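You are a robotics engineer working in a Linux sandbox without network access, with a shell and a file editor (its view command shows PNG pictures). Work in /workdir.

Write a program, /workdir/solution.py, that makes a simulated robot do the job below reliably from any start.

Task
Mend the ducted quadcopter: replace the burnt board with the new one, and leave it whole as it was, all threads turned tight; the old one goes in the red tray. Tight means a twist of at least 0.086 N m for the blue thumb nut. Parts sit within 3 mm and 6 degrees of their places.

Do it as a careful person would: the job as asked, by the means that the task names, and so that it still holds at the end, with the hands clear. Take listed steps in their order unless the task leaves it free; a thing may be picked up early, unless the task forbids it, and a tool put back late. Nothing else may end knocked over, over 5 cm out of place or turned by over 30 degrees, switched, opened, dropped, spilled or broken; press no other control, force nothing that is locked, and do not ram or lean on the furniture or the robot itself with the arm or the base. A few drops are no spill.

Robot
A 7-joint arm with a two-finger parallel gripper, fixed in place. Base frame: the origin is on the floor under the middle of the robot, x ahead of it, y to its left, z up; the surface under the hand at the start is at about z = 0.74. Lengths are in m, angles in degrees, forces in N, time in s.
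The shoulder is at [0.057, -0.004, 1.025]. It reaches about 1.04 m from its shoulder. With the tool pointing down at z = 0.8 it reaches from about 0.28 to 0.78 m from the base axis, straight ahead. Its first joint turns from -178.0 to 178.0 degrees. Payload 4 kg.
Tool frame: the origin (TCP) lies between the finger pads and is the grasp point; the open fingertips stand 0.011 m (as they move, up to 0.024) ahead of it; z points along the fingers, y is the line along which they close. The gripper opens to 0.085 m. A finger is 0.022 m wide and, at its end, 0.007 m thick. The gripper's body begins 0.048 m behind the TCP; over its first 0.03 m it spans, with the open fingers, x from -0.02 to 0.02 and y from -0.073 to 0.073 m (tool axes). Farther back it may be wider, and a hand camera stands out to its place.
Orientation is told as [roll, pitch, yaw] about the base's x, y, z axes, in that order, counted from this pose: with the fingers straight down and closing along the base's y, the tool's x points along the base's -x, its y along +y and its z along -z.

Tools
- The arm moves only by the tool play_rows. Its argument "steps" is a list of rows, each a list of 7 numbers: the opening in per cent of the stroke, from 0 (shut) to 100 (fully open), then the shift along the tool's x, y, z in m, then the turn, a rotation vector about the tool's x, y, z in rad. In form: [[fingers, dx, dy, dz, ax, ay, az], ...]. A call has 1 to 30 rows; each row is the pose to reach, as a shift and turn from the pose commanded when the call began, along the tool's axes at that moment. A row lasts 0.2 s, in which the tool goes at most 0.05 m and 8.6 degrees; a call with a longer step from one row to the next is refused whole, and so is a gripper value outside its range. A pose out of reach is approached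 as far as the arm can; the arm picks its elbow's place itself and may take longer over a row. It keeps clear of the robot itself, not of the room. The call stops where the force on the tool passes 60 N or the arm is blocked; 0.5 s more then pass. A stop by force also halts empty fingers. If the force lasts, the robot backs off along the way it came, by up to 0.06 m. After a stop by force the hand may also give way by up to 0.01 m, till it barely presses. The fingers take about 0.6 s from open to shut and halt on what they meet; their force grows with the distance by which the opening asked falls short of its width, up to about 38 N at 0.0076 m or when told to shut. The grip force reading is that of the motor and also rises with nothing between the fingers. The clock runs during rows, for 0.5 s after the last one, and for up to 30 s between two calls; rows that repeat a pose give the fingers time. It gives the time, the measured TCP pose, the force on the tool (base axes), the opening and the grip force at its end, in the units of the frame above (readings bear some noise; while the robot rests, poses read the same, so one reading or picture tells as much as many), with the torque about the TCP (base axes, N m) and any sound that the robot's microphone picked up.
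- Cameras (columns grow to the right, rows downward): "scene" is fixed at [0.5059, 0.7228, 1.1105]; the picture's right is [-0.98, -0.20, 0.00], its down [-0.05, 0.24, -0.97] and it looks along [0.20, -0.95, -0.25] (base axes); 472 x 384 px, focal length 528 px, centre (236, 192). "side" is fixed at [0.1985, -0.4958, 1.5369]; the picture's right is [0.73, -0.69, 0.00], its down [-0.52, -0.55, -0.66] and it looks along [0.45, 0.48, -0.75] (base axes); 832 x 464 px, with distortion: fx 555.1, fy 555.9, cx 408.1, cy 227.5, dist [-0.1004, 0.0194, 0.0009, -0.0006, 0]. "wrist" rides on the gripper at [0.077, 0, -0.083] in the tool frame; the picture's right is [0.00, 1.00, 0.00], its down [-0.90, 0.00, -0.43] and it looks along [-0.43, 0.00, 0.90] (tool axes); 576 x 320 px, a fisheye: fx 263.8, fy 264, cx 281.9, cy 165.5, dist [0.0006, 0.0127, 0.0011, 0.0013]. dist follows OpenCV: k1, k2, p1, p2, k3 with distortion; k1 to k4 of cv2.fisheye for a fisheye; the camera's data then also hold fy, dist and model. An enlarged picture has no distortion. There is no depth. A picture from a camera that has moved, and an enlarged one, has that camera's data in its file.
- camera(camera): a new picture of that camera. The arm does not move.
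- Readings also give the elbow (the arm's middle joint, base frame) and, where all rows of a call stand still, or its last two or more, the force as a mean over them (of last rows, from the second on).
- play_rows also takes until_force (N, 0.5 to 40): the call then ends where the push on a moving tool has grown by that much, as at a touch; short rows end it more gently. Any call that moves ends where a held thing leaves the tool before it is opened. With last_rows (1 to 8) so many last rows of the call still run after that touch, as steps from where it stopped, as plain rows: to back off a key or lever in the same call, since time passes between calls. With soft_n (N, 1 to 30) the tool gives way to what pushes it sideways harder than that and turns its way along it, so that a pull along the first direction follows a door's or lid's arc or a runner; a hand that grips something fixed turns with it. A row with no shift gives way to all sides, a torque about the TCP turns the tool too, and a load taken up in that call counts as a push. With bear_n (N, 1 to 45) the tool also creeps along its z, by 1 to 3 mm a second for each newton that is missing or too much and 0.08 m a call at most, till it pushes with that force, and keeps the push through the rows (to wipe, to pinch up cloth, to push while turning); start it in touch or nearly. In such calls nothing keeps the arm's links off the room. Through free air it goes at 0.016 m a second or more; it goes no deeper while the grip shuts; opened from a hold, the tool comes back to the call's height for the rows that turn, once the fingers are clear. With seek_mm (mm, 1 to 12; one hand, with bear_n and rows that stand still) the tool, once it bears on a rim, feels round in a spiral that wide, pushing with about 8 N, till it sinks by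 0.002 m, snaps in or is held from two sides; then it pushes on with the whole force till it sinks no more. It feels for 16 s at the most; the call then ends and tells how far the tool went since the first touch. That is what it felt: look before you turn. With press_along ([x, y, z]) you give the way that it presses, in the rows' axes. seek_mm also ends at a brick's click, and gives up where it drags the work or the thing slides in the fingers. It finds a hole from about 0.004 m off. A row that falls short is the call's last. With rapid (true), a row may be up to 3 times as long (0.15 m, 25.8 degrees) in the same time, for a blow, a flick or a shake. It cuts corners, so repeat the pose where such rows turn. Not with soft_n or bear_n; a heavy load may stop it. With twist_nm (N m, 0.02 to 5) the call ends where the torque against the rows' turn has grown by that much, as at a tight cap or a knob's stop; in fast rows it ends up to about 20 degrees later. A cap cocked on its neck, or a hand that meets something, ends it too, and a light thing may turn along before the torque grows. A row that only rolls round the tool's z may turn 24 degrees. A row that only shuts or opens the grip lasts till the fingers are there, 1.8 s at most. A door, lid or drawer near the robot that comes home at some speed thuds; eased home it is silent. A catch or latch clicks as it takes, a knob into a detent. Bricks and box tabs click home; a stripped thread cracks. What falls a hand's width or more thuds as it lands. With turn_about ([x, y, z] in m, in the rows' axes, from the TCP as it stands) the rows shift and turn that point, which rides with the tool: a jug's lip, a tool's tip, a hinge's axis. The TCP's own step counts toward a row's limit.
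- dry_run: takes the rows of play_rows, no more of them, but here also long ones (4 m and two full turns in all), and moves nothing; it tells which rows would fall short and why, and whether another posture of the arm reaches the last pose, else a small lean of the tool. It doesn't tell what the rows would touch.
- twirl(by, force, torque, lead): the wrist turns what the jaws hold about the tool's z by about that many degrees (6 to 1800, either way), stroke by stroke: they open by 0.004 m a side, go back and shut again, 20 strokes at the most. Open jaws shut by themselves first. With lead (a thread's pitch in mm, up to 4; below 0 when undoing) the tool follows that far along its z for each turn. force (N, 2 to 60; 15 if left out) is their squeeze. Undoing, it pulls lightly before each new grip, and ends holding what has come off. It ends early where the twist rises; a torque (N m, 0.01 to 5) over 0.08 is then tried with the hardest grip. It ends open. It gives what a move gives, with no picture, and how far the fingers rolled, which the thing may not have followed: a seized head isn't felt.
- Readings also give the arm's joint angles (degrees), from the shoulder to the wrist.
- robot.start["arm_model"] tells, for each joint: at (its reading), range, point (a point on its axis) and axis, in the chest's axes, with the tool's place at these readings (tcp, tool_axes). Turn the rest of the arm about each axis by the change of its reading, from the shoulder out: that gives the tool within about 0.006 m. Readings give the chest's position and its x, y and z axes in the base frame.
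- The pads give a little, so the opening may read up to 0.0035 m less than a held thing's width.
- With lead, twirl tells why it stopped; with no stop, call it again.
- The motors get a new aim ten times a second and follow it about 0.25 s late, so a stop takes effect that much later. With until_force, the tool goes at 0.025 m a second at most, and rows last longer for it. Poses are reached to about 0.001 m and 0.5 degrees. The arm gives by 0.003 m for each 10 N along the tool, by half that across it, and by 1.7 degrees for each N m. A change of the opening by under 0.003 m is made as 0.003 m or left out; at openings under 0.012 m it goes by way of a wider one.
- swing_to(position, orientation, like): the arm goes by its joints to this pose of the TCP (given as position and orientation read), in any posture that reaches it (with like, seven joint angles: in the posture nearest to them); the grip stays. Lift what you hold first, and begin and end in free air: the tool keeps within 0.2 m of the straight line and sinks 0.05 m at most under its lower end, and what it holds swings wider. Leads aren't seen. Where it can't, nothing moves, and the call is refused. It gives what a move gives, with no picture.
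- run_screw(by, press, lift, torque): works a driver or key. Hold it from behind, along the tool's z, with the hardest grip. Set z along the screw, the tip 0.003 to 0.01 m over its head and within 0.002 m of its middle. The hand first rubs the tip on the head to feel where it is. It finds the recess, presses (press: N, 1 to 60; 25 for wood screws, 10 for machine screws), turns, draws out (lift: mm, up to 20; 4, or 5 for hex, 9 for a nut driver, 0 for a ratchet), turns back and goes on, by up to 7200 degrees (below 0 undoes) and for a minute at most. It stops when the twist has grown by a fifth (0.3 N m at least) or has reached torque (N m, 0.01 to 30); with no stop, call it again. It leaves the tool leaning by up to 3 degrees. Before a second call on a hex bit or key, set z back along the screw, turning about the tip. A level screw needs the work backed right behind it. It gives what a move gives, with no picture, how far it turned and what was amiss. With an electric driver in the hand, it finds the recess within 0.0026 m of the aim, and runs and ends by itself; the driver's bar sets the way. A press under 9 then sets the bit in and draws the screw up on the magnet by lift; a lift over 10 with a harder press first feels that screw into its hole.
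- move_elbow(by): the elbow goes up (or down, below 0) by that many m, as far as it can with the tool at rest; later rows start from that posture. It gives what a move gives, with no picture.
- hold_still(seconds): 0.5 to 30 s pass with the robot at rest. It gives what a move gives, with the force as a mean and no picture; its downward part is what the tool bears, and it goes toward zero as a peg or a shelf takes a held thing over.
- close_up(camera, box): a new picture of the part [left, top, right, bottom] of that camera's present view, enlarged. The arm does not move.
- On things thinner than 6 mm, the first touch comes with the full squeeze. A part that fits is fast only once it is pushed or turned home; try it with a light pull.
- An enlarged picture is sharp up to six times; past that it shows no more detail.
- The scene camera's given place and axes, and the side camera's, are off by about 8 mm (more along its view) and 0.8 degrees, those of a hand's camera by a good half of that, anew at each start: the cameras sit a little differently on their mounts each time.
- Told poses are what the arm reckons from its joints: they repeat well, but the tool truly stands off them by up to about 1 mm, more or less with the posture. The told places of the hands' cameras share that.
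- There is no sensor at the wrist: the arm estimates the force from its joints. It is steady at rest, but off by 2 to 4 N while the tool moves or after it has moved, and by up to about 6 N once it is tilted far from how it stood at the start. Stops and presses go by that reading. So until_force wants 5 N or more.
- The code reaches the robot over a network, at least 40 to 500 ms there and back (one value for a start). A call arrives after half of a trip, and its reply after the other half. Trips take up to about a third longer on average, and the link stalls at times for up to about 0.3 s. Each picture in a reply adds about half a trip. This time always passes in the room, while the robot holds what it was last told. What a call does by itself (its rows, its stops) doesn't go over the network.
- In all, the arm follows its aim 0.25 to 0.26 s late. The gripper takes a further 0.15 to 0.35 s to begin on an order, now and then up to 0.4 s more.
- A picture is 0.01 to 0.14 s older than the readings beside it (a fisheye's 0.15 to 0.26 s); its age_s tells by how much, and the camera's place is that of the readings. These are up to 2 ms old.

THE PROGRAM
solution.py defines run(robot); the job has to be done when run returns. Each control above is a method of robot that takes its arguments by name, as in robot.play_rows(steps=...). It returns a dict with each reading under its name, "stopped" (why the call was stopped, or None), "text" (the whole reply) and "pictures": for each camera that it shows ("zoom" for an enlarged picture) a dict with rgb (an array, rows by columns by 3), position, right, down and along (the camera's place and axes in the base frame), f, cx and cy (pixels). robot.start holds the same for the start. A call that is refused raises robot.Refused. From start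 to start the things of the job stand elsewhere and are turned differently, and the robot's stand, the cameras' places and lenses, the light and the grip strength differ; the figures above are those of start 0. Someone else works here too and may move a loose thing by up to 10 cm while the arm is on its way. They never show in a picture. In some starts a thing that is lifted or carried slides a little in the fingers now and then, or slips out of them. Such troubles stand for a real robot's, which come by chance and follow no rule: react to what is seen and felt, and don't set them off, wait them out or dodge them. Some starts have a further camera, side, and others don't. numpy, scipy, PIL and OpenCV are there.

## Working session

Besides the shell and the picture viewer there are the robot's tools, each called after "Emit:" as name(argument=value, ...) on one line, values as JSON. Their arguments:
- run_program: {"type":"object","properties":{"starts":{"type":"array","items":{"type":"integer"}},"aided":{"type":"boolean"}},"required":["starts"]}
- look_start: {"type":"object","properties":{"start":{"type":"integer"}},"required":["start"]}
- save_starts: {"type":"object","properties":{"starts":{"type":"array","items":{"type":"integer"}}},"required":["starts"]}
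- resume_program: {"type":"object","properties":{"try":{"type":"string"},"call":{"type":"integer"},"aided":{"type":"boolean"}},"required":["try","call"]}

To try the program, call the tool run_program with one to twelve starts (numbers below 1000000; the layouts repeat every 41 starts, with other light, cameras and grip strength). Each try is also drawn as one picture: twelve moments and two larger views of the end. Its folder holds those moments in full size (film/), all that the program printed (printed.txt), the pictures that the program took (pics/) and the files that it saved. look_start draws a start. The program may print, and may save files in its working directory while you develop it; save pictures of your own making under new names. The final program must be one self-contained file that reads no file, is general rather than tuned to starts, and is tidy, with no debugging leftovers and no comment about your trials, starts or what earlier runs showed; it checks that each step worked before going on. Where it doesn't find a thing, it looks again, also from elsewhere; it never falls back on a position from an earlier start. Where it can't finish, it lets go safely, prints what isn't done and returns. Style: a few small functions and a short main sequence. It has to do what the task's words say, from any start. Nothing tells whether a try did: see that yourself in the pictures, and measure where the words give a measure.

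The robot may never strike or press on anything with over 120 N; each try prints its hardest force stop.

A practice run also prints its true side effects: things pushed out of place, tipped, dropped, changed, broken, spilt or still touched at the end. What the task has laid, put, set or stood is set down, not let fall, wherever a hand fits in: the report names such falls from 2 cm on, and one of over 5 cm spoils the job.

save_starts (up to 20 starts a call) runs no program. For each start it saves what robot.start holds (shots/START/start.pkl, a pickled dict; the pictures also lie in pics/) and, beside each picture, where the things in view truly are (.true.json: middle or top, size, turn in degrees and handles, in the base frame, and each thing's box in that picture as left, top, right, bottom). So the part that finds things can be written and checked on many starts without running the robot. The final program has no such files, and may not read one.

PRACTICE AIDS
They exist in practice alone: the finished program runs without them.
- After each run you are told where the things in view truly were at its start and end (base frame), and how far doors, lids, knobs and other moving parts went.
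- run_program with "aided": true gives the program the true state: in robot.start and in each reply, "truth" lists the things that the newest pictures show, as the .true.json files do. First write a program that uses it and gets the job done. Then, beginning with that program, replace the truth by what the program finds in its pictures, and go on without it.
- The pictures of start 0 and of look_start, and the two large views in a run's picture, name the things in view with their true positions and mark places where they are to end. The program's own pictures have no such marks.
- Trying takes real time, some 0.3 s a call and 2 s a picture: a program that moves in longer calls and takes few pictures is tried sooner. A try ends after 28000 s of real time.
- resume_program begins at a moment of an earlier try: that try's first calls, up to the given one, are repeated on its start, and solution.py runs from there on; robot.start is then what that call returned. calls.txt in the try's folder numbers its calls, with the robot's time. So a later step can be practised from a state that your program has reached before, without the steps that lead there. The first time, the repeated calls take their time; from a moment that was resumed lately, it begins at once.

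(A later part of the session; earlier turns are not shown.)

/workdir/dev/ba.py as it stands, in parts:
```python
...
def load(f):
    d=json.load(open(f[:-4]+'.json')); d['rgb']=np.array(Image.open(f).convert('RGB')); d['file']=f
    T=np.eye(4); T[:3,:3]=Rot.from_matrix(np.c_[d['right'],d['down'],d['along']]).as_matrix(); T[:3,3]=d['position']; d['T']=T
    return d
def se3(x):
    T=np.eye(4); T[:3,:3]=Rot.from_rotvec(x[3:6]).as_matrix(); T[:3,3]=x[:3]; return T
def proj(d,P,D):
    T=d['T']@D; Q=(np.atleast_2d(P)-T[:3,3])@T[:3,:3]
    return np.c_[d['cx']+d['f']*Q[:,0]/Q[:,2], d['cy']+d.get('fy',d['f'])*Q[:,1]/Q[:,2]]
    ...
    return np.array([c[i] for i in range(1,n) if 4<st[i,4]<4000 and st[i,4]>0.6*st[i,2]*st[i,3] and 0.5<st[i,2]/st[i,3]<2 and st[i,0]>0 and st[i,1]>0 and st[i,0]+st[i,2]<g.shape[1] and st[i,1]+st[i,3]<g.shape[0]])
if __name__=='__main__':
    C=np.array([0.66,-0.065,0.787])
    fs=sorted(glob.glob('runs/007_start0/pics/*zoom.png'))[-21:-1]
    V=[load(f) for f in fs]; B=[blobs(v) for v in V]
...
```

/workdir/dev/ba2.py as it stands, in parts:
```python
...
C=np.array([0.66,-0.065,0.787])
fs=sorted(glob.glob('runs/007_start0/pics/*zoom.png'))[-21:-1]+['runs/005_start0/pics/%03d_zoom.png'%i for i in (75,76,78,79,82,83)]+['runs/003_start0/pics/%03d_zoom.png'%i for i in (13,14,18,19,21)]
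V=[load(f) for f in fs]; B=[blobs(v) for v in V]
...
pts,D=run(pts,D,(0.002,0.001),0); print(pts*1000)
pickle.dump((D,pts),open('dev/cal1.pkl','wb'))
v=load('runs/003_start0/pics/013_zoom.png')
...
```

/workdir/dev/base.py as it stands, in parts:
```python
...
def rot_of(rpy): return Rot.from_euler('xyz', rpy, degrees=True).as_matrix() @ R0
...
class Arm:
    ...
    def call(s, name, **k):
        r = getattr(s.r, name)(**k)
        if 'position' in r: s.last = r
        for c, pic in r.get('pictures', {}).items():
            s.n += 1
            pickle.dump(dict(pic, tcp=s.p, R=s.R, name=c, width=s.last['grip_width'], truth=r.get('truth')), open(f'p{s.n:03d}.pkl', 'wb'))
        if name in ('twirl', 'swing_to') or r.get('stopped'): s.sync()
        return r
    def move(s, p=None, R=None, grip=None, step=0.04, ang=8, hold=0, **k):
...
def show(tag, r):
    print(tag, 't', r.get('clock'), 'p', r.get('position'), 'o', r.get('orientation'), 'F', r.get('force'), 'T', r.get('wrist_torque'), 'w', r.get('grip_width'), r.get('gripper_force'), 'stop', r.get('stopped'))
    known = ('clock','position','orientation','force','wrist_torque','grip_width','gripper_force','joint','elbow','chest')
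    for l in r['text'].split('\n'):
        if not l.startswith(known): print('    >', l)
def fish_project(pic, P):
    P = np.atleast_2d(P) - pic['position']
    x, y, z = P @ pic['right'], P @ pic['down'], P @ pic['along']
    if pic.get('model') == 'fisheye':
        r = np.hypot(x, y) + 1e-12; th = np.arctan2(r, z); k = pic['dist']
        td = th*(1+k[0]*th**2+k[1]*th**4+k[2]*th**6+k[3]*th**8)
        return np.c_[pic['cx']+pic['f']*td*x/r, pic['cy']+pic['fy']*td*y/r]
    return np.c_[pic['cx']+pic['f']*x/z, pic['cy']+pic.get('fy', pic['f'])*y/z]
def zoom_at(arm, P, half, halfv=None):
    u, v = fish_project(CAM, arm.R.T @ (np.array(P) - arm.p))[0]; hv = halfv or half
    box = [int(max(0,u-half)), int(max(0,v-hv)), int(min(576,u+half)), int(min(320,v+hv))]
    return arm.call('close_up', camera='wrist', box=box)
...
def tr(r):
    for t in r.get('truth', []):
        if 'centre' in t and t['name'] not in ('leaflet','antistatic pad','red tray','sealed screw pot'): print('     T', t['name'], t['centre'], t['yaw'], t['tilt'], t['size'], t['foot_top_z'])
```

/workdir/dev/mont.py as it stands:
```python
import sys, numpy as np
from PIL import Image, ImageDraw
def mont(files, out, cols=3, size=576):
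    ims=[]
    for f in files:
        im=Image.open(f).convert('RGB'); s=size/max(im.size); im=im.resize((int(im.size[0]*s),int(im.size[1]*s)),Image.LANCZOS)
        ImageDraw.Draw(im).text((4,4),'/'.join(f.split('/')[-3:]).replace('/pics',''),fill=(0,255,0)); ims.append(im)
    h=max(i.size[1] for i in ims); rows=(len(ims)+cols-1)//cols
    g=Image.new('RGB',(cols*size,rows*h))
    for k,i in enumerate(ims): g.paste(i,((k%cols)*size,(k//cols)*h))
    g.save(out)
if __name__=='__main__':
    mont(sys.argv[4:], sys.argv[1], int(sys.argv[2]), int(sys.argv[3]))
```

View /tmp/a.png

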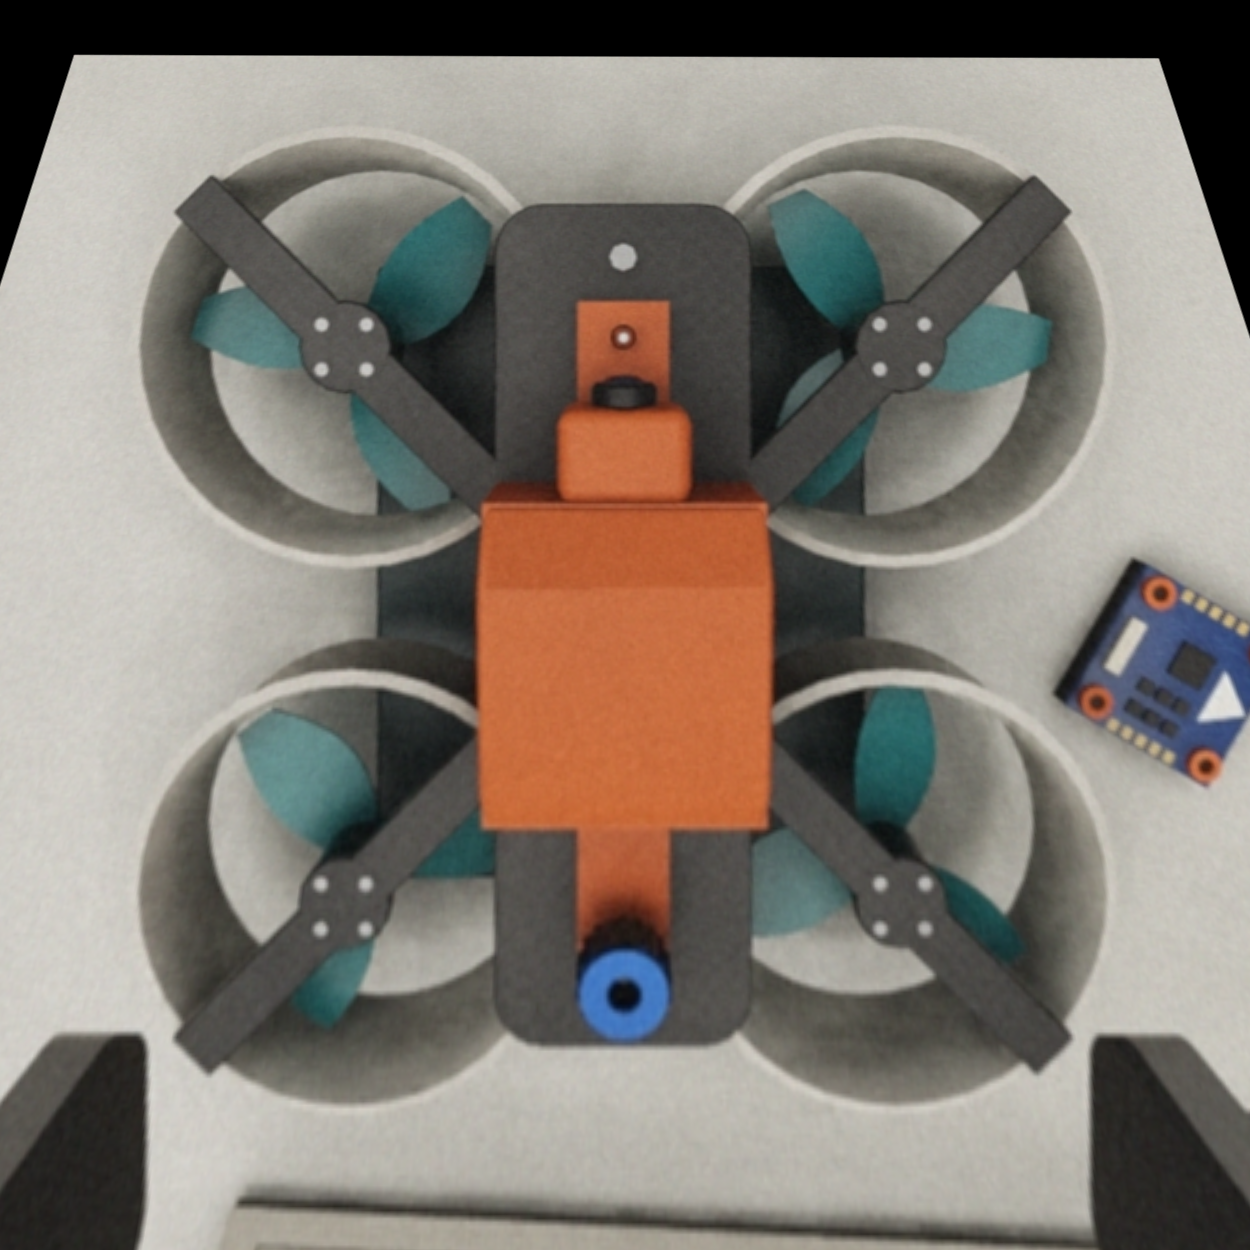

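```bash
cd /workdir; cat > dev/geo.py <<'EOF'
import sys; sys.path.insert(0,'dev')
from ba import *
import ba
from scipy.ndimage import map_coordinates
LIGHT,WARM=0,1
def ring(x,y,z,r,ch,sign,n=16):
    a=(np.arange(n)+.5)*2*np.pi/n
    return np.c_[x+r*np.cos(a),y+r*np.sin(a),np.full(n,z),sign*np.cos(a),sign*np.sin(a),np.full(n,ch)]
def line(a,b,z,ch,n=8):
    a,b=np.array(a,float),np.array(b,float); t=((np.arange(n)+1)/(n+1))[:,None]; d=(b-a)/np.linalg.norm(b-a)
    return np.c_[a+t*(b-a),np.full(n,z),np.tile([d[1],-d[0]],(n,1)),np.full(n,ch)]
def chain(pts,z,ch,n=8): return np.vstack([line(a,b,z,ch,n) for a,b in zip(pts,pts[1:])])
def chans(v):
    f=cv2.GaussianBlur(v['rgb'].astype(np.float32)/255,(0,0),1.0)
    return np.stack([f.min(2),f[...,0]-f[...,2]])
def world(m,T): return m[:,:3]/1000@T[:3,:3].T+T[:3,3]
def find(v,m,T,D,reach):
    P=world(m,T); N=np.c_[m[:,3:5],np.zeros(len(m))]@T[:3,:3].T; Tn=np.cross(T[:3,2],N)
    uv=proj(v,P,D); t=proj(v,P+1e-4*Tn,D)-uv; o=proj(v,P+1e-4*N,D)-uv
    n=np.c_[t[:,1],-t[:,0]]; n/=np.linalg.norm(n,axis=1)[:,None]; n*=np.sign((n*o).sum(1))[:,None]
    s=np.linalg.norm(P-v['T'][:3,3],axis=1)/v['f']; k=max(2,int(reach/s.mean())); st=np.arange(-k-1,k+2)
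    q=uv[:,None]+st[None,:,None]*n[:,None]
    pr=map_coordinates(v['ch'],[np.broadcast_to(m[:,5:6],q.shape[:2]),q[...,1],q[...,0]],order=1,cval=np.nan)
    g=np.nan_to_num(pr[:,:-2]-pr[:,2:]); i=g[:,1:-1].argmax(1)+1; r=np.arange(len(m)); a,b,c=g[r,i-1],g[r,i],g[r,i+1]
    ok=(b>0.03)&(b>=a)&(b>=c); off=i-k+0.5*(a-c)/np.minimum(a-2*b+c,-1e-6)
    return ok,uv+off[:,None]*n,n,s
def draw(v,m,T,D,name,reach=0.0005):
    im=cv2.resize(v['rgb'],None,fx=2,fy=2); uv=proj(v,world(m,T),D); ok,q,n,s=find(v,m,T,D,reach)
    for p,o in zip(uv,ok): cv2.circle(im,tuple(int(x) for x in (p+.25)*2),2,(0,255,0) if o else (255,0,255),-1)
    Image.fromarray(im).save(name)
P0=dict(scx=74,scz=1.2,scr=2.7,mx=56.5,md=4.5,mz=0.5,mr=1.5,pin=-58,pinz=8,pinr=1.0,stud=62,studz=12,studr=1.1,bz=12,br=0.75,
 ftip=-37,fbase=-24.5,fw=6.3,
 gz=8,gro=4,gri=2,tz=6,btip=-18.5,bbase=-9,bw=7,bh=20,
 tabz=3,tabw=9,tabf=-65,tabr=71,nz=17,nro=8.6,nri=3.3)
def frame(p): return np.vstack([ring(s*p['scx'],0,p['scz'],p['scr'],LIGHT,1) for s in(-1,1)]+[ring(a*p['mx']+c*p['md'],b*p['mx']+d*p['md'],p['mz'],p['mr'],LIGHT,1,8) for a in(-1,1) for b in(-1,1) for c in(-1,1) for d in(-1,1)])
def tri(t,b,w,z): return chain([(t,0),(b,-w),(b,w),(t,0)],z,LIGHT)
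def bare(p): return np.vstack([ring(p['pin'],0,p['pinz'],p['pinr'],LIGHT,1,8),ring(p['stud'],0,p['studz'],p['studr'],LIGHT,1,8),tri(p['ftip'],p['fbase'],p['fw'],0)]+[ring(a*15.25,b*15.25,p['bz'],p['br'],LIGHT,1,8) for a in(-1,1) for b in(-1,1)])
def board(p):
    h=p['bh']
    return np.vstack([ring(a*15.25,b*15.25,p['gz'],r,WARM,s) for a in(-1,1) for b in(-1,1) for r,s in((p['gro'],1),(p['gri'],-1))]+[tri(p['btip'],p['bbase'],p['bw'],p['tz']),chain([(h,h),(h,-h),(-h,-h),(-h,h),(h,h)],p['tz'],WARM)])
def canopy(p):
    w=p['tabw']
    return np.vstack([chain([(-48,w),(p['tabf'],w),(p['tabf'],-w),(-48,-w)],p['tabz'],WARM),chain([(32,-w),(p['tabr'],-w),(p['tabr'],w),(32,w)],p['tabz'],WARM)])
def nut(p): return np.vstack([ring(0,0,p['nz'],p['nro'],WARM,-1,40),ring(0,0,p['nz'],p['nri'],WARM,1,24)])
if __name__=='__main__':
    A=[load(f) for f in sorted(glob.glob('runs/007_start0/pics/*zoom.png'))[-21:-1]]
    B=[load('runs/005_start0/pics/%03d_zoom.png'%i) for i in (75,76,78,79,82,83)]
    Cc=[load('runs/003_start0/pics/%03d_zoom.png'%i) for i in (13,14,15,18,19,21)]
    for v in A+B+Cc: v['ch']=chans(v)
    keys=list(P0); D,_=pickle.load(open('dev/cal1.pkl','rb')); D[2]-=0.0008
    x=np.r_[D[:3]*1000,D[3:]*100,0,-.35,0,np.zeros(9),[P0[k] for k in keys]]
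    def unpack(x):
        p=dict(zip(keys,x[18:])); D=se3(np.r_[x[:3]/1000,x[3:6]/100]); F=se3([.66+x[6]/1e3,-.065+x[7]/1e3,.787,0,0,x[8]/100])
        sub=lambda y:F@se3([y[0]/1e3,y[1]/1e3,0,0,0,y[2]/100])
        jobs=[(v,frame(p),F) for v in A+B+Cc]+[(v,bare(p),F) for v in A+B]+[(v,board(p),sub(x[9:12])) for v in B]+[(v,canopy(p),sub(x[12:15])) for v in Cc]+[(v,nut(p),sub([62+x[15],x[16],0])) for v in Cc]
        return p,D,jobs
    for reach in (0.0018,0.0012,0.0008,0.0005,0.0004):
        p,D,jobs=unpack(x); fs=[find(v,m,T,D,reach) for v,m,T in jobs]; x0=x.copy()
        def res(x):
            p,D,jobs=unpack(x)
            return np.concatenate([(((proj(v,world(m,T),D)-q)*n).sum(1)*s*1000)[ok] for (v,m,T),(ok,q,n,s) in zip(jobs,fs)]+[(x-x0)*0.05])
        r=least_squares(res,x,loss='cauchy',f_scale=0.2,max_nfev=15); x=r.x
        print(len(r.fun),np.median(abs(r.fun)),x[:18])
    p,D,jobs=unpack(x); print({k:round(float(v),2) for k,v in p.items()})
    pickle.dump((p,D,jobs[0][2]),open('dev/cal2.pkl','wb'))
    F=jobs[0][2]
    draw(B[1],np.vstack([board(p),bare(p)]),F,D,'/tmp/d1.png'); draw(Cc[3],np.vstack([canopy(p),frame(p)]),F,D,'/tmp/d2.png'); draw(Cc[5],nut(p),jobs[-1][2],D,'/tmp/d3.png'); draw(B[2],np.vstack([frame(p),bare(p)]),F,D,'/tmp/d4.png')
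EOF
time python3 dev/geo.py; python3 dev/mont.py /tmp/b.png 2 900 /tmp/d1.png /tmp/d2.png /tmp/d3.png /tmp/d4.png
```

```text
3801 0.12497673898803459 [-0.75 -0.63 11.24  0.75 -0.26 -0.21 -0.02 -0.37  0.05  0.    0.05  0.03  0.11 -0.04 -0.01 -0.15 -0.03 -0.  ]
4025 0.11318124788769708 [-0.73 -0.56 11.25  0.79 -0.27 -0.2  -0.02 -0.35  0.05  0.01  0.04 -0.    0.11 -0.05 -0.05 -0.15 -0.05 -0.  ]
3990 0.10917202758884302 [-0.73 -0.56 11.25  0.79 -0.27 -0.19 -0.02 -0.36  0.05  0.01  0.05 -0.    0.11 -0.05 -0.05 -0.15 -0.05 -0.  ]
3930 0.10581923033016033 [-0.73 -0.55 11.26  0.8  -0.27 -0.18 -0.03 -0.35  0.03  0.01  0.04 -0.    0.12 -0.06 -0.04 -0.15 -0.05 -0.  ]
3838 0.09992487235248473 [-0.73 -0.53 11.26  0.81 -0.26 -0.19 -0.03 -0.35  0.04  0.01  0.04  0.02  0.12 -0.07 -0.05 -0.14 -0.06 -0.  ]
{'scx': 73.58, 'scz': 1.26, 'scr': 2.65, 'mx': 55.74, 'md': 4.48, 'mz': 0.54, 'mr': 1.3, 'pin': -57.72, 'pinz': 7.8, 'pinr': 0.94, 'stud': 61.59, 'studz': 11.94, 'studr': 1.13, 'bz': 12.29, 'br': 0.72, 'ftip': -38.2, 'fbase': -25.83, 'fw': 7.21, 'gz': 9.08, 'gro': 3.83, 'gri': 1.89, 'tz': 7.01, 'btip': -18.85, 'bbase': -9.25, 'bw': 7.24, 'bh': 20.04, 'tabz': 2.85, 'tabw': 9.16, 'tabf': -64.98, 'tabr': 70.97, 'nz': 16.76, 'nro': 8.13, 'nri': 3.12}
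real	0m58.051s
user	1m0.486s
sys	0m0.409s
```

View /tmp/b.png

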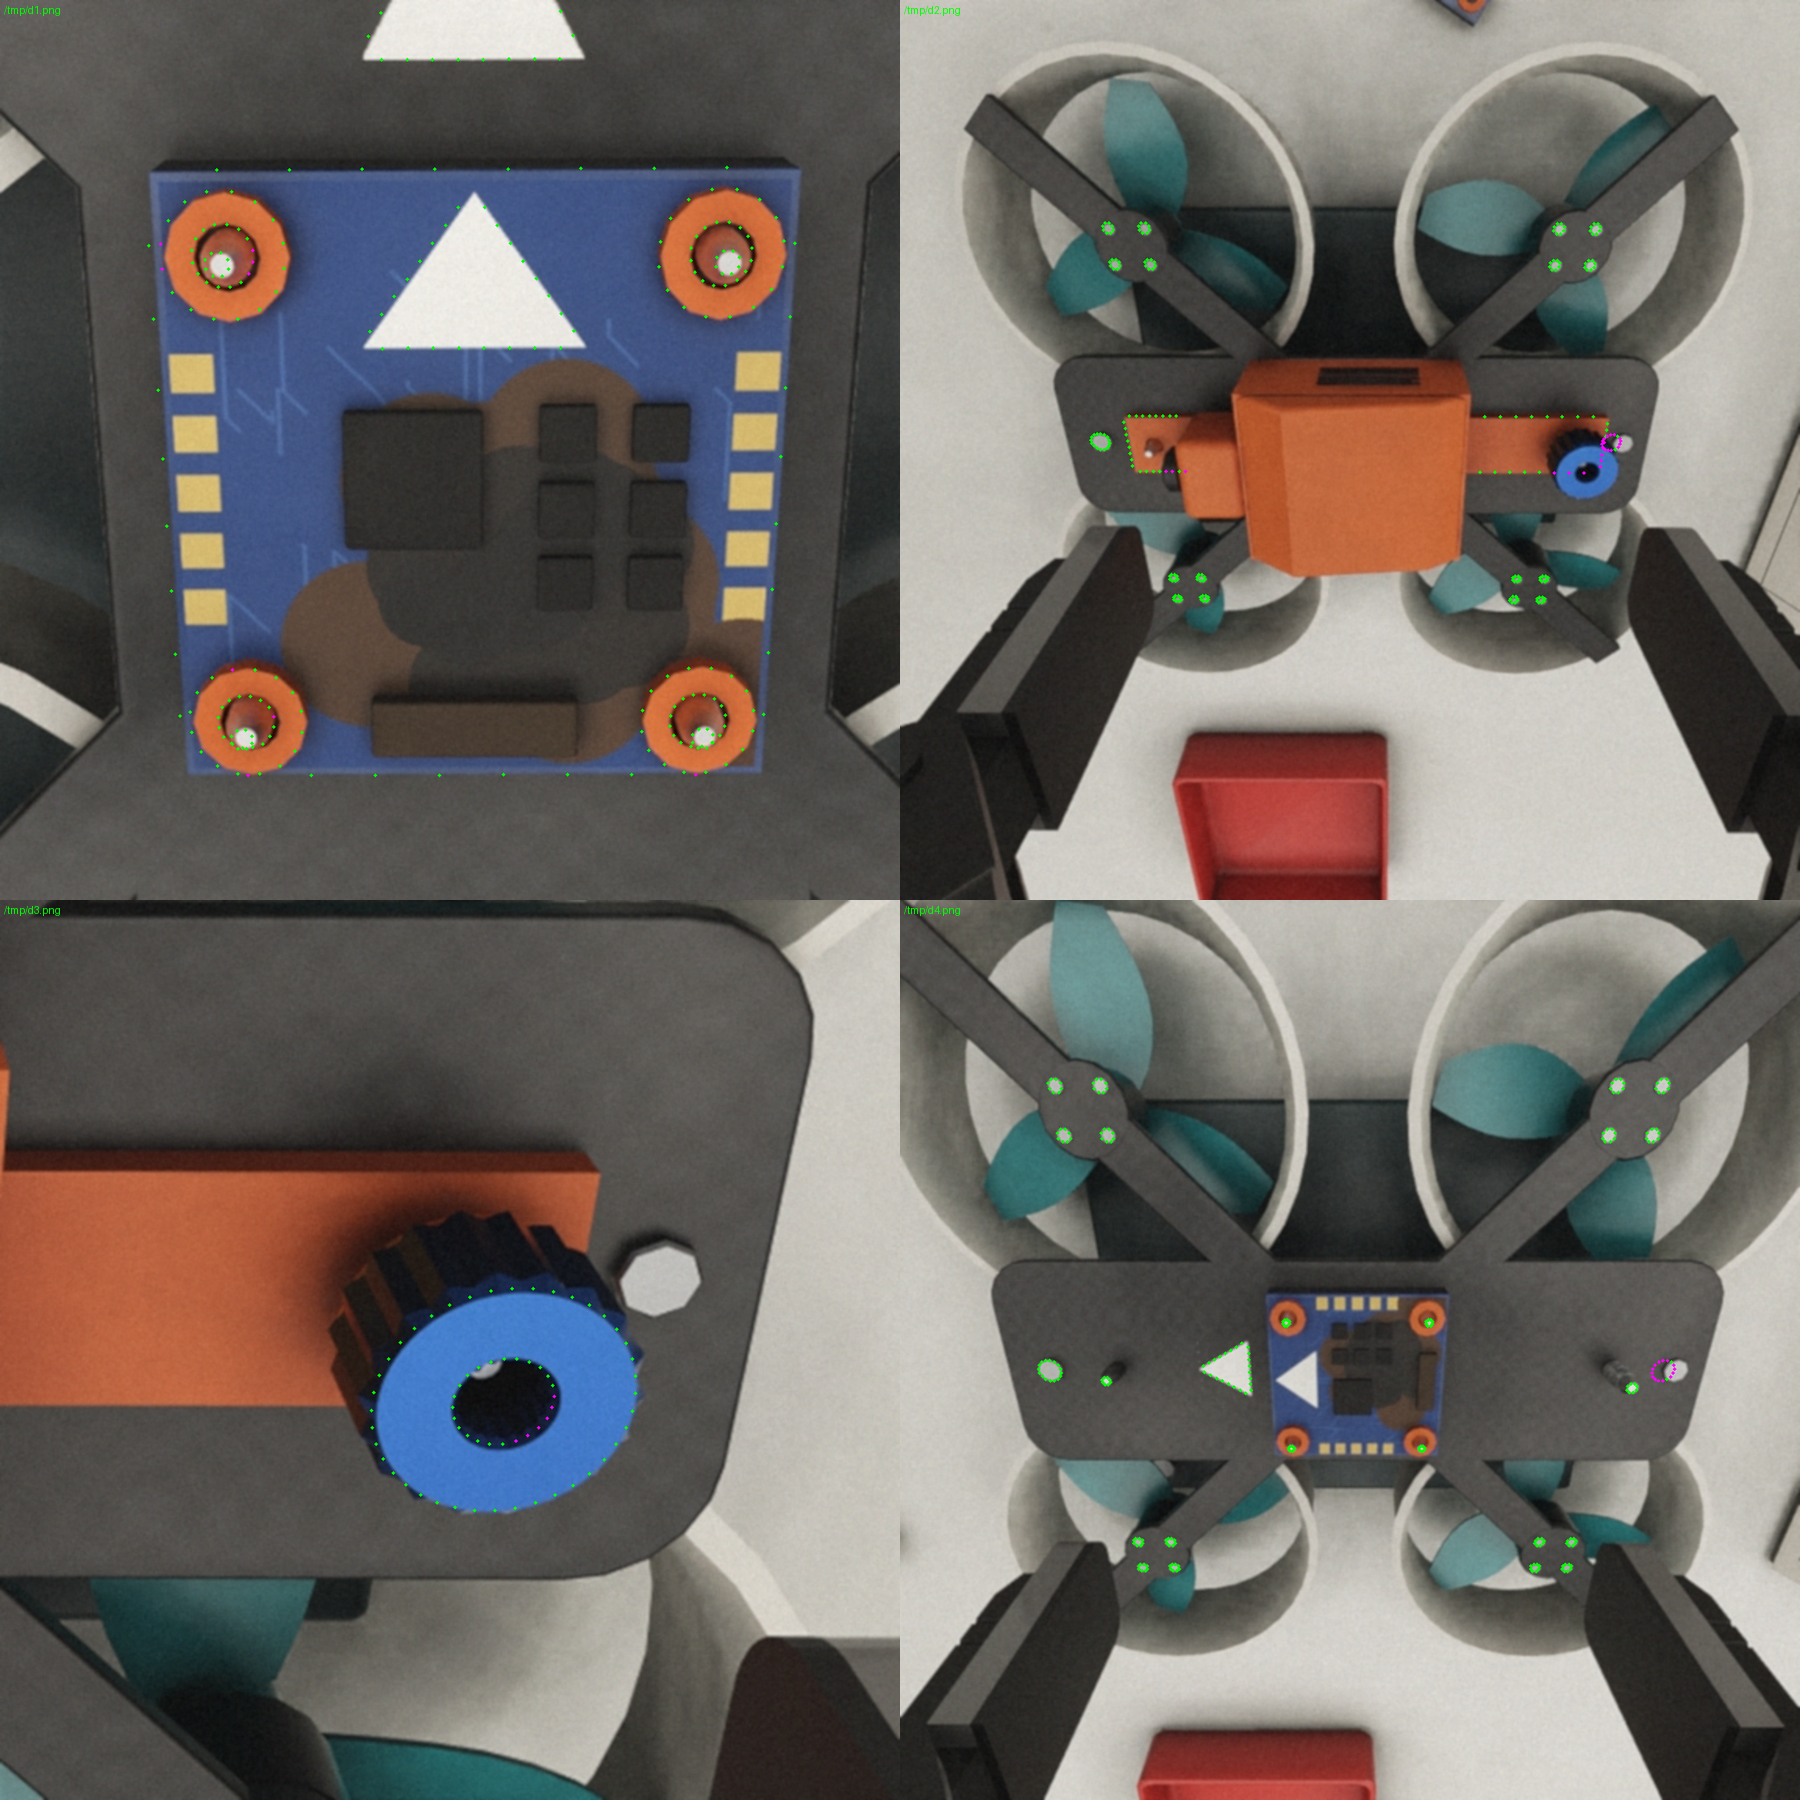

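```bash
cd /workdir; python3 - <<'EOF'
import pickle,glob,numpy as np
from scipy.spatial.transform import Rotation as Rot
np.set_printoptions(precision=2,suppress=True,linewidth=200)
for f in sorted(glob.glob('runs/007_start0/p*.pkl'))[::2]+sorted(glob.glob('runs/005_start0/p*.pkl'))[::2]:
    d=pickle.load(open(f,'rb'))
    R=d['R']; g=d['rgb'].reshape(-1,3)
    print(f[5:],d['name'],R.T@(d['position']-d['tcp'])*1000,R.T@d['along']*1000,(R.T@d['right']*1000), np.percentile(g,99,axis=0), d['rgb'].shape)
for s in range(30):
    d=pickle.load(open(f'shots/{s}/start.pkl','rb')); g=d['pictures']['wrist']['rgb'][:220,100:476].reshape(-1,3)
    print(s,np.percentile(g,70,axis=0),end='; ')
EOF
```

```text
007_start0/p001.pkl zoom [ 76.95  -0.39 -83.26] [-430.46   -0.79  902.66] [  -0.14 1000.02    0.71] [219. 216. 211.] (576, 576, 3)
007_start0/p003.pkl wrist [ 77.11  -0.5  -83.27] [-430.88   -0.48  902.42] [   0.75 1000.02    0.91] [231. 228. 221.] (320, 576, 3)
007_start0/p005.pkl zoom [ 77.35  -0.99 -83.03] [-430.85   -0.41  902.36] [   0.69 1000.02    0.75] [230. 228. 223.] (576, 576, 3)
007_start0/p007.pkl zoom [ 77.35  -0.99 -82.93] [-430.65   -0.31  902.45] [   0.99 1000.02    0.75] [204. 176. 100.] (576, 576, 3)
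007_start0/p009.pkl zoom [ 76.21  -0.26 -83.27] [-431.35    0.98  902.11] [  0.46 999.95  -0.96] [216. 214. 210.] (576, 576, 3)
007_start0/p011.pkl zoom [ 76.21  -0.26 -83.27] [-431.45    1.18  902.11] [   0.86 1000.05   -0.96] [201. 179. 111.] (576, 576, 3)
007_start0/p013.pkl zoom [ 76.39  -0.57 -82.74] [-431.38    1.13  902.14] [ -0.17 999.98  -1.28] [227. 225. 221.] (576, 576, 3)
007_start0/p015.pkl zoom [ 76.47  -0.57 -82.56] [-431.25    0.93  902.19] [  0.   999.98  -1.15] [249. 247. 242.] (576, 576, 3)
007_start0/p017.pkl zoom [ 76.49   0.21 -83.13] [-429.05    1.    903.31] [   0.59 1000.02   -0.75] [228. 226. 220.] (576, 576, 3)
007_start0/p019.pkl zoom [ 76.49   0.21 -83.03] [-429.15    1.    903.31] [   0.69 1000.02   -0.75] [215. 186. 108.] (576, 576, 3)
007_start0/p021.pkl zoom [ 77.3  -0.  -83.2] [-429.71   -0.15  903.  ] [   0.54 1000.01    0.4 ] [238. 235. 228.] (576, 576, 3)
007_start0/p023.pkl zoom [ 77.3  -0.  -83.1] [-429.71    0.05  903.  ] [   0.64 1000.01    0.3 ] [193. 163.  93.] (576, 576, 3)
007_start0/p025.pkl zoom [ 76.25  -0.25 -82.9 ] [-431.07    2.18  902.27] [   1.23 1000.05   -1.91] [253. 251. 247.] (576, 576, 3)
005_start0/p001.pkl zoom [ 77.24  -0.56 -83.07] [-430.41   -0.72  902.62] [   0.47 1000.02    1.11] [220. 217. 219.] (576, 576, 3)
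005_start0/p003.pkl zoom [ 77.35  -0.67 -83.07] [-431.37   -0.75  902.15] [   0.65 1000.      1.1 ] [200. 198. 193.] (576, 576, 3)
005_start0/p005.pkl zoom [ 77.14  -0.17 -82.77] [-431.08   -0.45  902.35] [   0.45 1000.      0.8 ] [216. 212. 204.] (576, 576, 3)
005_start0/p007.pkl wrist [ 76.75   0.32 -83.07] [-430.68   -0.9   902.45] [   2.06 1000.      1.99] [247. 245. 237.] (320, 576, 3)
005_start0/p009.pkl zoom [ 76.75   0.12 -83.37] [-431.08   -1.1   902.35] [   1.76 1000.      2.09] [207. 116.  90.] (576, 576, 3)
005_start0/p011.pkl zoom [ 77.21  -0.61 -82.77] [-430.56   -0.63  902.51] [   0.14 1000.01    0.7 ] [241. 239. 232.] (576, 576, 3)
005_start0/p013.pkl zoom [ 76.37  -0.69 -83.  ] [-431.88    1.29  901.98] [   1.63 1000.     -0.66] [217. 215. 209.] (576, 576, 3)
005_start0/p015.pkl zoom [ 77.37  -0.36 -83.23] [-430.26   -1.06  902.68] [   0.76 1000.06    1.62] [215. 212. 206.] (576, 576, 3)
005_start0/p017.pkl zoom [-270.2   745.56 -265.34] [ 317.68 -913.01  255.93] [944.76 327.66  -3.94] [216. 226. 228.] (384, 472, 3)
0 [221. 218. 210.]; 1 [216. 212. 205.]; 2 [227. 227. 225.]; 3 [172. 173. 170.]; 4 [230. 233. 230.]; 5 [222. 224. 222.]; 6 [212. 216. 214.]; 7 [203. 206. 208.]; 8 [209. 213. 214.]; 9 [253. 255. 255.]; 10 [253. 254. 251.]; 11 [248. 250. 251.]; 12 [255. 255. 255.]; 13 [215. 217. 216.]; 14 [235. 245. 242.]; 15 [238. 236. 229.]; 16 [255. 255. 254.]; 17 [227. 224. 217.]; 18 [220. 212. 198.]; 19 [227. 228. 226.]; 20 [226. 229. 223.]; 21 [208. 205. 202.]; 22 [239. 230. 220.]; 23 [232. 235. 228.]; 24 [199. 196. 192.]; 25 [227. 225. 226.]; 26 [235. 237. 234.]; 27 [237. 236. 226.]; 28 [227. 238. 247.]; 29 [239. 236. 232.]; 
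```

```bash
cd /workdir; cat > dev/chk.py <<'EOF'
import sys; sys.path.insert(0,'dev')
from geo import *
p,D,F=pickle.load(open('dev/cal2.pkl','rb'))
for k in ('scx','mx','md','pin','stud','ftip','fbase'): p[k]*=1.005
m=np.vstack([frame(p),bare(p)])
for f in [f'runs/007_start0/p{i:03d}.pkl' for i in (1,2,5,9,13,17,21)]+[f'runs/005_start0/p{i:03d}.pkl' for i in (11,13,15)]:
    v=pickle.load(open(f,'rb')); T=np.eye(4); T[:3,:3]=Rot.from_matrix(np.c_[v['right'],v['down'],v['along']]).as_matrix(); T[:3,3]=v['position']; v['T']=T; v['ch']=chans(v)
    G=F.copy()
    for reach in (0.001,0.0006,0.0005):
        ok,q,n,s=find(v,m,G,D,reach)
        r=least_squares(lambda x:(((proj(v,world(m,G@se3(x*[.001,.001,.001,.01,.01,.01])),D)-q)*n).sum(1)*s*1000)[ok],np.zeros(6),loss='cauchy',f_scale=0.1)
        G=G@se3(r.x*[.001,.001,.001,.01,.01,.01])
    e=(v['position']-v['tcp'])-v['R']@np.array([.077,-.0003,-.083])
    d=(G[:3,3]-F[:3,3])*1000
    print(f[5:],ok.sum(),'res %.3f'%np.median(abs(r.fun)),'by cam',d,np.degrees(Rot.from_matrix(G[:3,:3]).as_rotvec()),' cam-tcp',e*1000,'by tcp',d-e*1000)
EOF
python3 dev/chk.py
```

```text
007_start0/p001.pkl 56 res 0.019 by cam [ 0.32  0.36 -0.6 ] [-0.02 -0.22  0.09]  cam-tcp [ 0.05 -0.09  0.27] by tcp [ 0.26  0.45 -0.87]
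007_start0/p002.pkl 22 res 0.018 by cam [-0.19  0.17 -0.68] [-0.11 -0.05  0.04]  cam-tcp [-0.45 -0.3  -0.23] by tcp [ 0.26  0.47 -0.44]
007_start0/p005.pkl 191 res 0.026 by cam [ 0.06 -0.05 -0.51] [ 0.02 -0.13  0.02]  cam-tcp [-0.36 -0.68  0.03] by tcp [ 0.42  0.63 -0.54]
007_start0/p009.pkl 186 res 0.028 by cam [ 0.2  -0.34 -0.38] [-0.11 -0.09  0.04]  cam-tcp [ 0.04 -0.79  0.27] by tcp [ 0.17  0.45 -0.65]
007_start0/p013.pkl 171 res 0.104 by cam [-0.08 -0.65 -0.44] [ 0.03  0.07 -0.04]  cam-tcp [-0.27 -0.66  0.02] by tcp [ 0.2   0.01 -0.46]
007_start0/p017.pkl 187 res 0.035 by cam [-0.16  0.12 -0.57] [-0.03 -0.02  0.03]  cam-tcp [-0.51 -0.51  0.13] by tcp [ 0.35  0.63 -0.7 ]
007_start0/p021.pkl 186 res 0.033 by cam [-0.06  0.32 -0.67] [ 0.05 -0.07  0.01]  cam-tcp [-0.3 -0.3  0.2] by tcp [ 0.24  0.62 -0.87]
005_start0/p011.pkl 218 res 0.028 by cam [ 0.14  0.05 -0.83] [-0.03 -0.14  0.  ]  cam-tcp [-0.21 -0.3  -0.23] by tcp [ 0.35  0.36 -0.6 ]
005_start0/p013.pkl 218 res 0.035 by cam [-0.02 -0.17 -0.66] [-0.1  -0.03  0.03]  cam-tcp [-0.39 -0.63  0.  ] by tcp [ 0.37  0.47 -0.66]
005_start0/p015.pkl 222 res 0.041 by cam [ 0.25 -0.   -0.57] [-0.01 -0.13  0.  ]  cam-tcp [-0.29 -0.24  0.23] by tcp [ 0.55  0.24 -0.81]
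```

```bash
cd /workdir; cat > dev/e5.py <<'EOF'
def run(robot):
    a = Arm(robot)
    r = a.call('swing_to', position=[0.5,0.0,1.05], orientation=[0,0,180], like=[0,25,0,80,0,75,0]); show('swing', r); print(r['joint angles'], r['elbow'])
    sc = robot.start['pictures']['scene']
    p = np.array([0.40,-0.15,0.80]); d = p - sc['position']; b = np.degrees(np.arctan2(d[1], d[0]))
    for yaw, g in ((b+180, 58), (b+90, 58)):
        r = a.move(p, rot_of([0,0,yaw]), grip=g, hold=3); show('pose', r); print(r['joint angles'])
        u, v = fish_project(sc, p+[0,0,0.05])[0]
        a.call('close_up', camera='scene', box=[int(max(0,u-100)), int(max(0,v-85)), int(min(sc['rgb'].shape[1],u+100)), int(min(sc['rgb'].shape[0],v+85))])
        a.call('camera', camera='scene')
    a.move([0.4,-0.15,0.87], rot_of([0,0,180]))
    r = a.move([0.672,0.035,0.87], rot_of([0,0,180]), grip=35); print(r['joint angles'])
    r = a.move([0.672,0.035,0.818], step=0.005, until_force=8); show('at', r)
    r = a.call('twirl', by=-360, lead=-0.8, force=20); show('twirl', r); print(r['joint angles'])
    r = a.call('twirl', by=720, lead=0.8, force=20, torque=0.12); show('twirl', r); print(r['joint angles'])
    r = zoom_at(a, [0.672,0.035,0.8], 60); tr(r)
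EOF
cat dev/base.py dev/e5.py > solution.py
```

```text
(no output)
```

Emit:
run_program(starts=[6], aided=true)

```text
start 6: the program ran to its end; ended at 88 s after 13 calls; force stops 0; side effects: none; picture: runs/008_start6/film.png
truly, at the start (base frame, m): new board middle [0.728, -0.05, 0.744], turned 176.0 degrees; orange canopy middle [0.613, 0.035, 0.802], turned -90.0 degrees; blue thumb nut middle [0.672, 0.035, 0.797], turned -90.0 degrees; red tray top [0.57, -0.215, 0.743], turned -90.0 degrees; red tray middle [0.57, -0.215, 0.752], turned -90.0 degrees; antistatic pad middle [0.56, 0.255, 0.744], turned -90.0 degrees
truly, at the end (base frame, m): new board middle [0.728, -0.05, 0.744], turned 176.0 degrees; orange canopy middle [0.613, 0.035, 0.802], turned -90.0 degrees; blue thumb nut middle [0.672, 0.035, 0.797], turned -91.0 degrees; red tray top [0.57, -0.215, 0.743], turned -90.0 degrees; leaflet middle [0.893, -0.005, 0.873], turned -91.0 degrees; antistatic pad middle [0.56, 0.255, 0.744], turned -90.0 degrees; red tray middle [0.57, -0.215, 0.752], turned -90.0 degrees
swing t 7.9 p [0.5003, -0.0003, 1.0498] o [0.1, 0.0, -180.0] F [0.6, -0.2, -0.5] T [0.08, 0.12, 0.03] w 0.0851 0.1 stop None
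[-1.8, 18.5, -2.4, 83.4, 0.9, 78.2, -0.6] [0.193, -0.01, 1.4238]
pose t 10.9 p [0.3997, -0.149, 0.7996] o [0.0, 0.3, -115.8] F [0.0, -0.9, 0.6] T [0.23, 0.13, 0.12] w 0.0493 0.0 stop None
    > mean force: [-0.35, -0.65, 0.36]
[-33.5, 32.3, -12.9, 119.4, 13.4, 29.7, 75.1]
pose t 14.8 p [0.3999, -0.149, 0.8001] o [-0.2, 0.2, 154.3] F [0.2, 0.2, -0.5] T [0.01, -0.06, 0.04] w 0.0493 0.0 stop None
    > mean force: [0.05, 0.11, -0.33]
[-15.6, 31.3, 11.5, 120.2, -12.7, 29.5, 10.8]
[5.8, 49.8, 5.8, 62.2, -4.9, 68.3, -0.4]
at t 21.9 p [0.6714, 0.0354, 0.8181] o [-0.3, 0.1, 179.8] F [-0.7, -0.3, 0.9] T [0.16, -0.18, 0.19] w 0.0304 0.1 stop None
twirl t 56.9 p [0.6722, 0.0355, 0.819] o [-0.2, 0.0, -0.8] F [0.6, -1.0, 0.9] T [0.19, 0.08, -0.07] w 0.028 0.0 stop None
    > mean force: [0.64, -0.98, 0.89]
    > fingers rolled: -360.0
    > strokes: 4
[-12.4, 58.5, -36.4, 64.2, 33.6, 67.1, 155.9]
twirl t 87.5 p [0.6722, 0.0354, 0.8186] o [0.1, -0.2, -123.9] F [-2.2, -0.8, 0.3] T [0.2, -0.3, -0.05] w 0.0276 0.0 stop the twist at the wrist rose to the torque asked for
    > mean force: [-2.28, -0.73, 0.32]
    > fingers rolled: 349.0
    > strokes: 4
    > stopped: the twist at the wrist rose to the torque asked for
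[-1.4, 53.7, -10.2, 65.0, 9.5, 62.1, 47.0]
     T new board [0.728, -0.05, 0.744] 176.0 0 [0.04, 0.04, 0.009] [0.74, 0.749]
     T orange canopy [0.613, 0.035, 0.802] -90.0 0 [0.051, 0.136, 0.03] [0.787, 0.817]
     T blue thumb nut [0.672, 0.035, 0.797] -91.0 0 [0.018, 0.018, 0.014] [0.79, 0.804]
```

```bash
cd /workdir; ls runs/008_start6/pics; python3 - <<'EOF'
import sys; sys.path.insert(0,'dev')
from ba import *
out=[]
for i in (1,3):
    d=pickle.load(open(f'runs/008_start6/p{i:03d}.pkl','rb')); T=np.eye(4); T[:3,:3]=np.c_[d['right'],d['down'],d['along']]; T[:3,3]=d['position']; d['T']=T
    R=d['R']; ax=R[:,1] if abs(R[:,1]@d['right'])>0.7 else R[:,0]
    res=0.0003
    a,h=np.meshgrid(np.arange(-0.13,0.13,res),np.arange(0.2,-0.05,-res))
    P=d['tcp']+a.ravel()[:,None]*ax+h.ravel()[:,None]*np.array([0,0,1.])
    uv=proj(d,P,np.eye(4)).reshape(*a.shape,2).astype(np.float32)
    im=cv2.remap(d['rgb'],uv[...,0],uv[...,1],cv2.INTER_CUBIC); im=(255*(im/255.)**0.6).astype(np.uint8)
    for k in range(-12,13): cv2.line(im,(int((k*0.01+0.13)/res),0),(int((k*0.01+0.13)/res),im.shape[0]),(255,0,0) if k%5==0 else (0,160,0),1)
    for k in range(-4,20): cv2.line(im,(0,int((0.2-k*0.01)/res)),(im.shape[1],int((0.2-k*0.01)/res)),(255,0,0) if k%5==0 else (0,160,0),1)
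    out.append(im)
Image.fromarray(np.hstack(out)).save('/tmp/a.png')
EOF
```

```text
000_scene.json
000_scene.png
000_side.json
000_side.png
000_wrist.json
000_wrist.png
004_zoom.json
004_zoom.png
005_scene.json
005_scene.png
007_zoom.json
007_zoom.png
008_scene.json
008_scene.png
017_zoom.json
017_zoom.png
```

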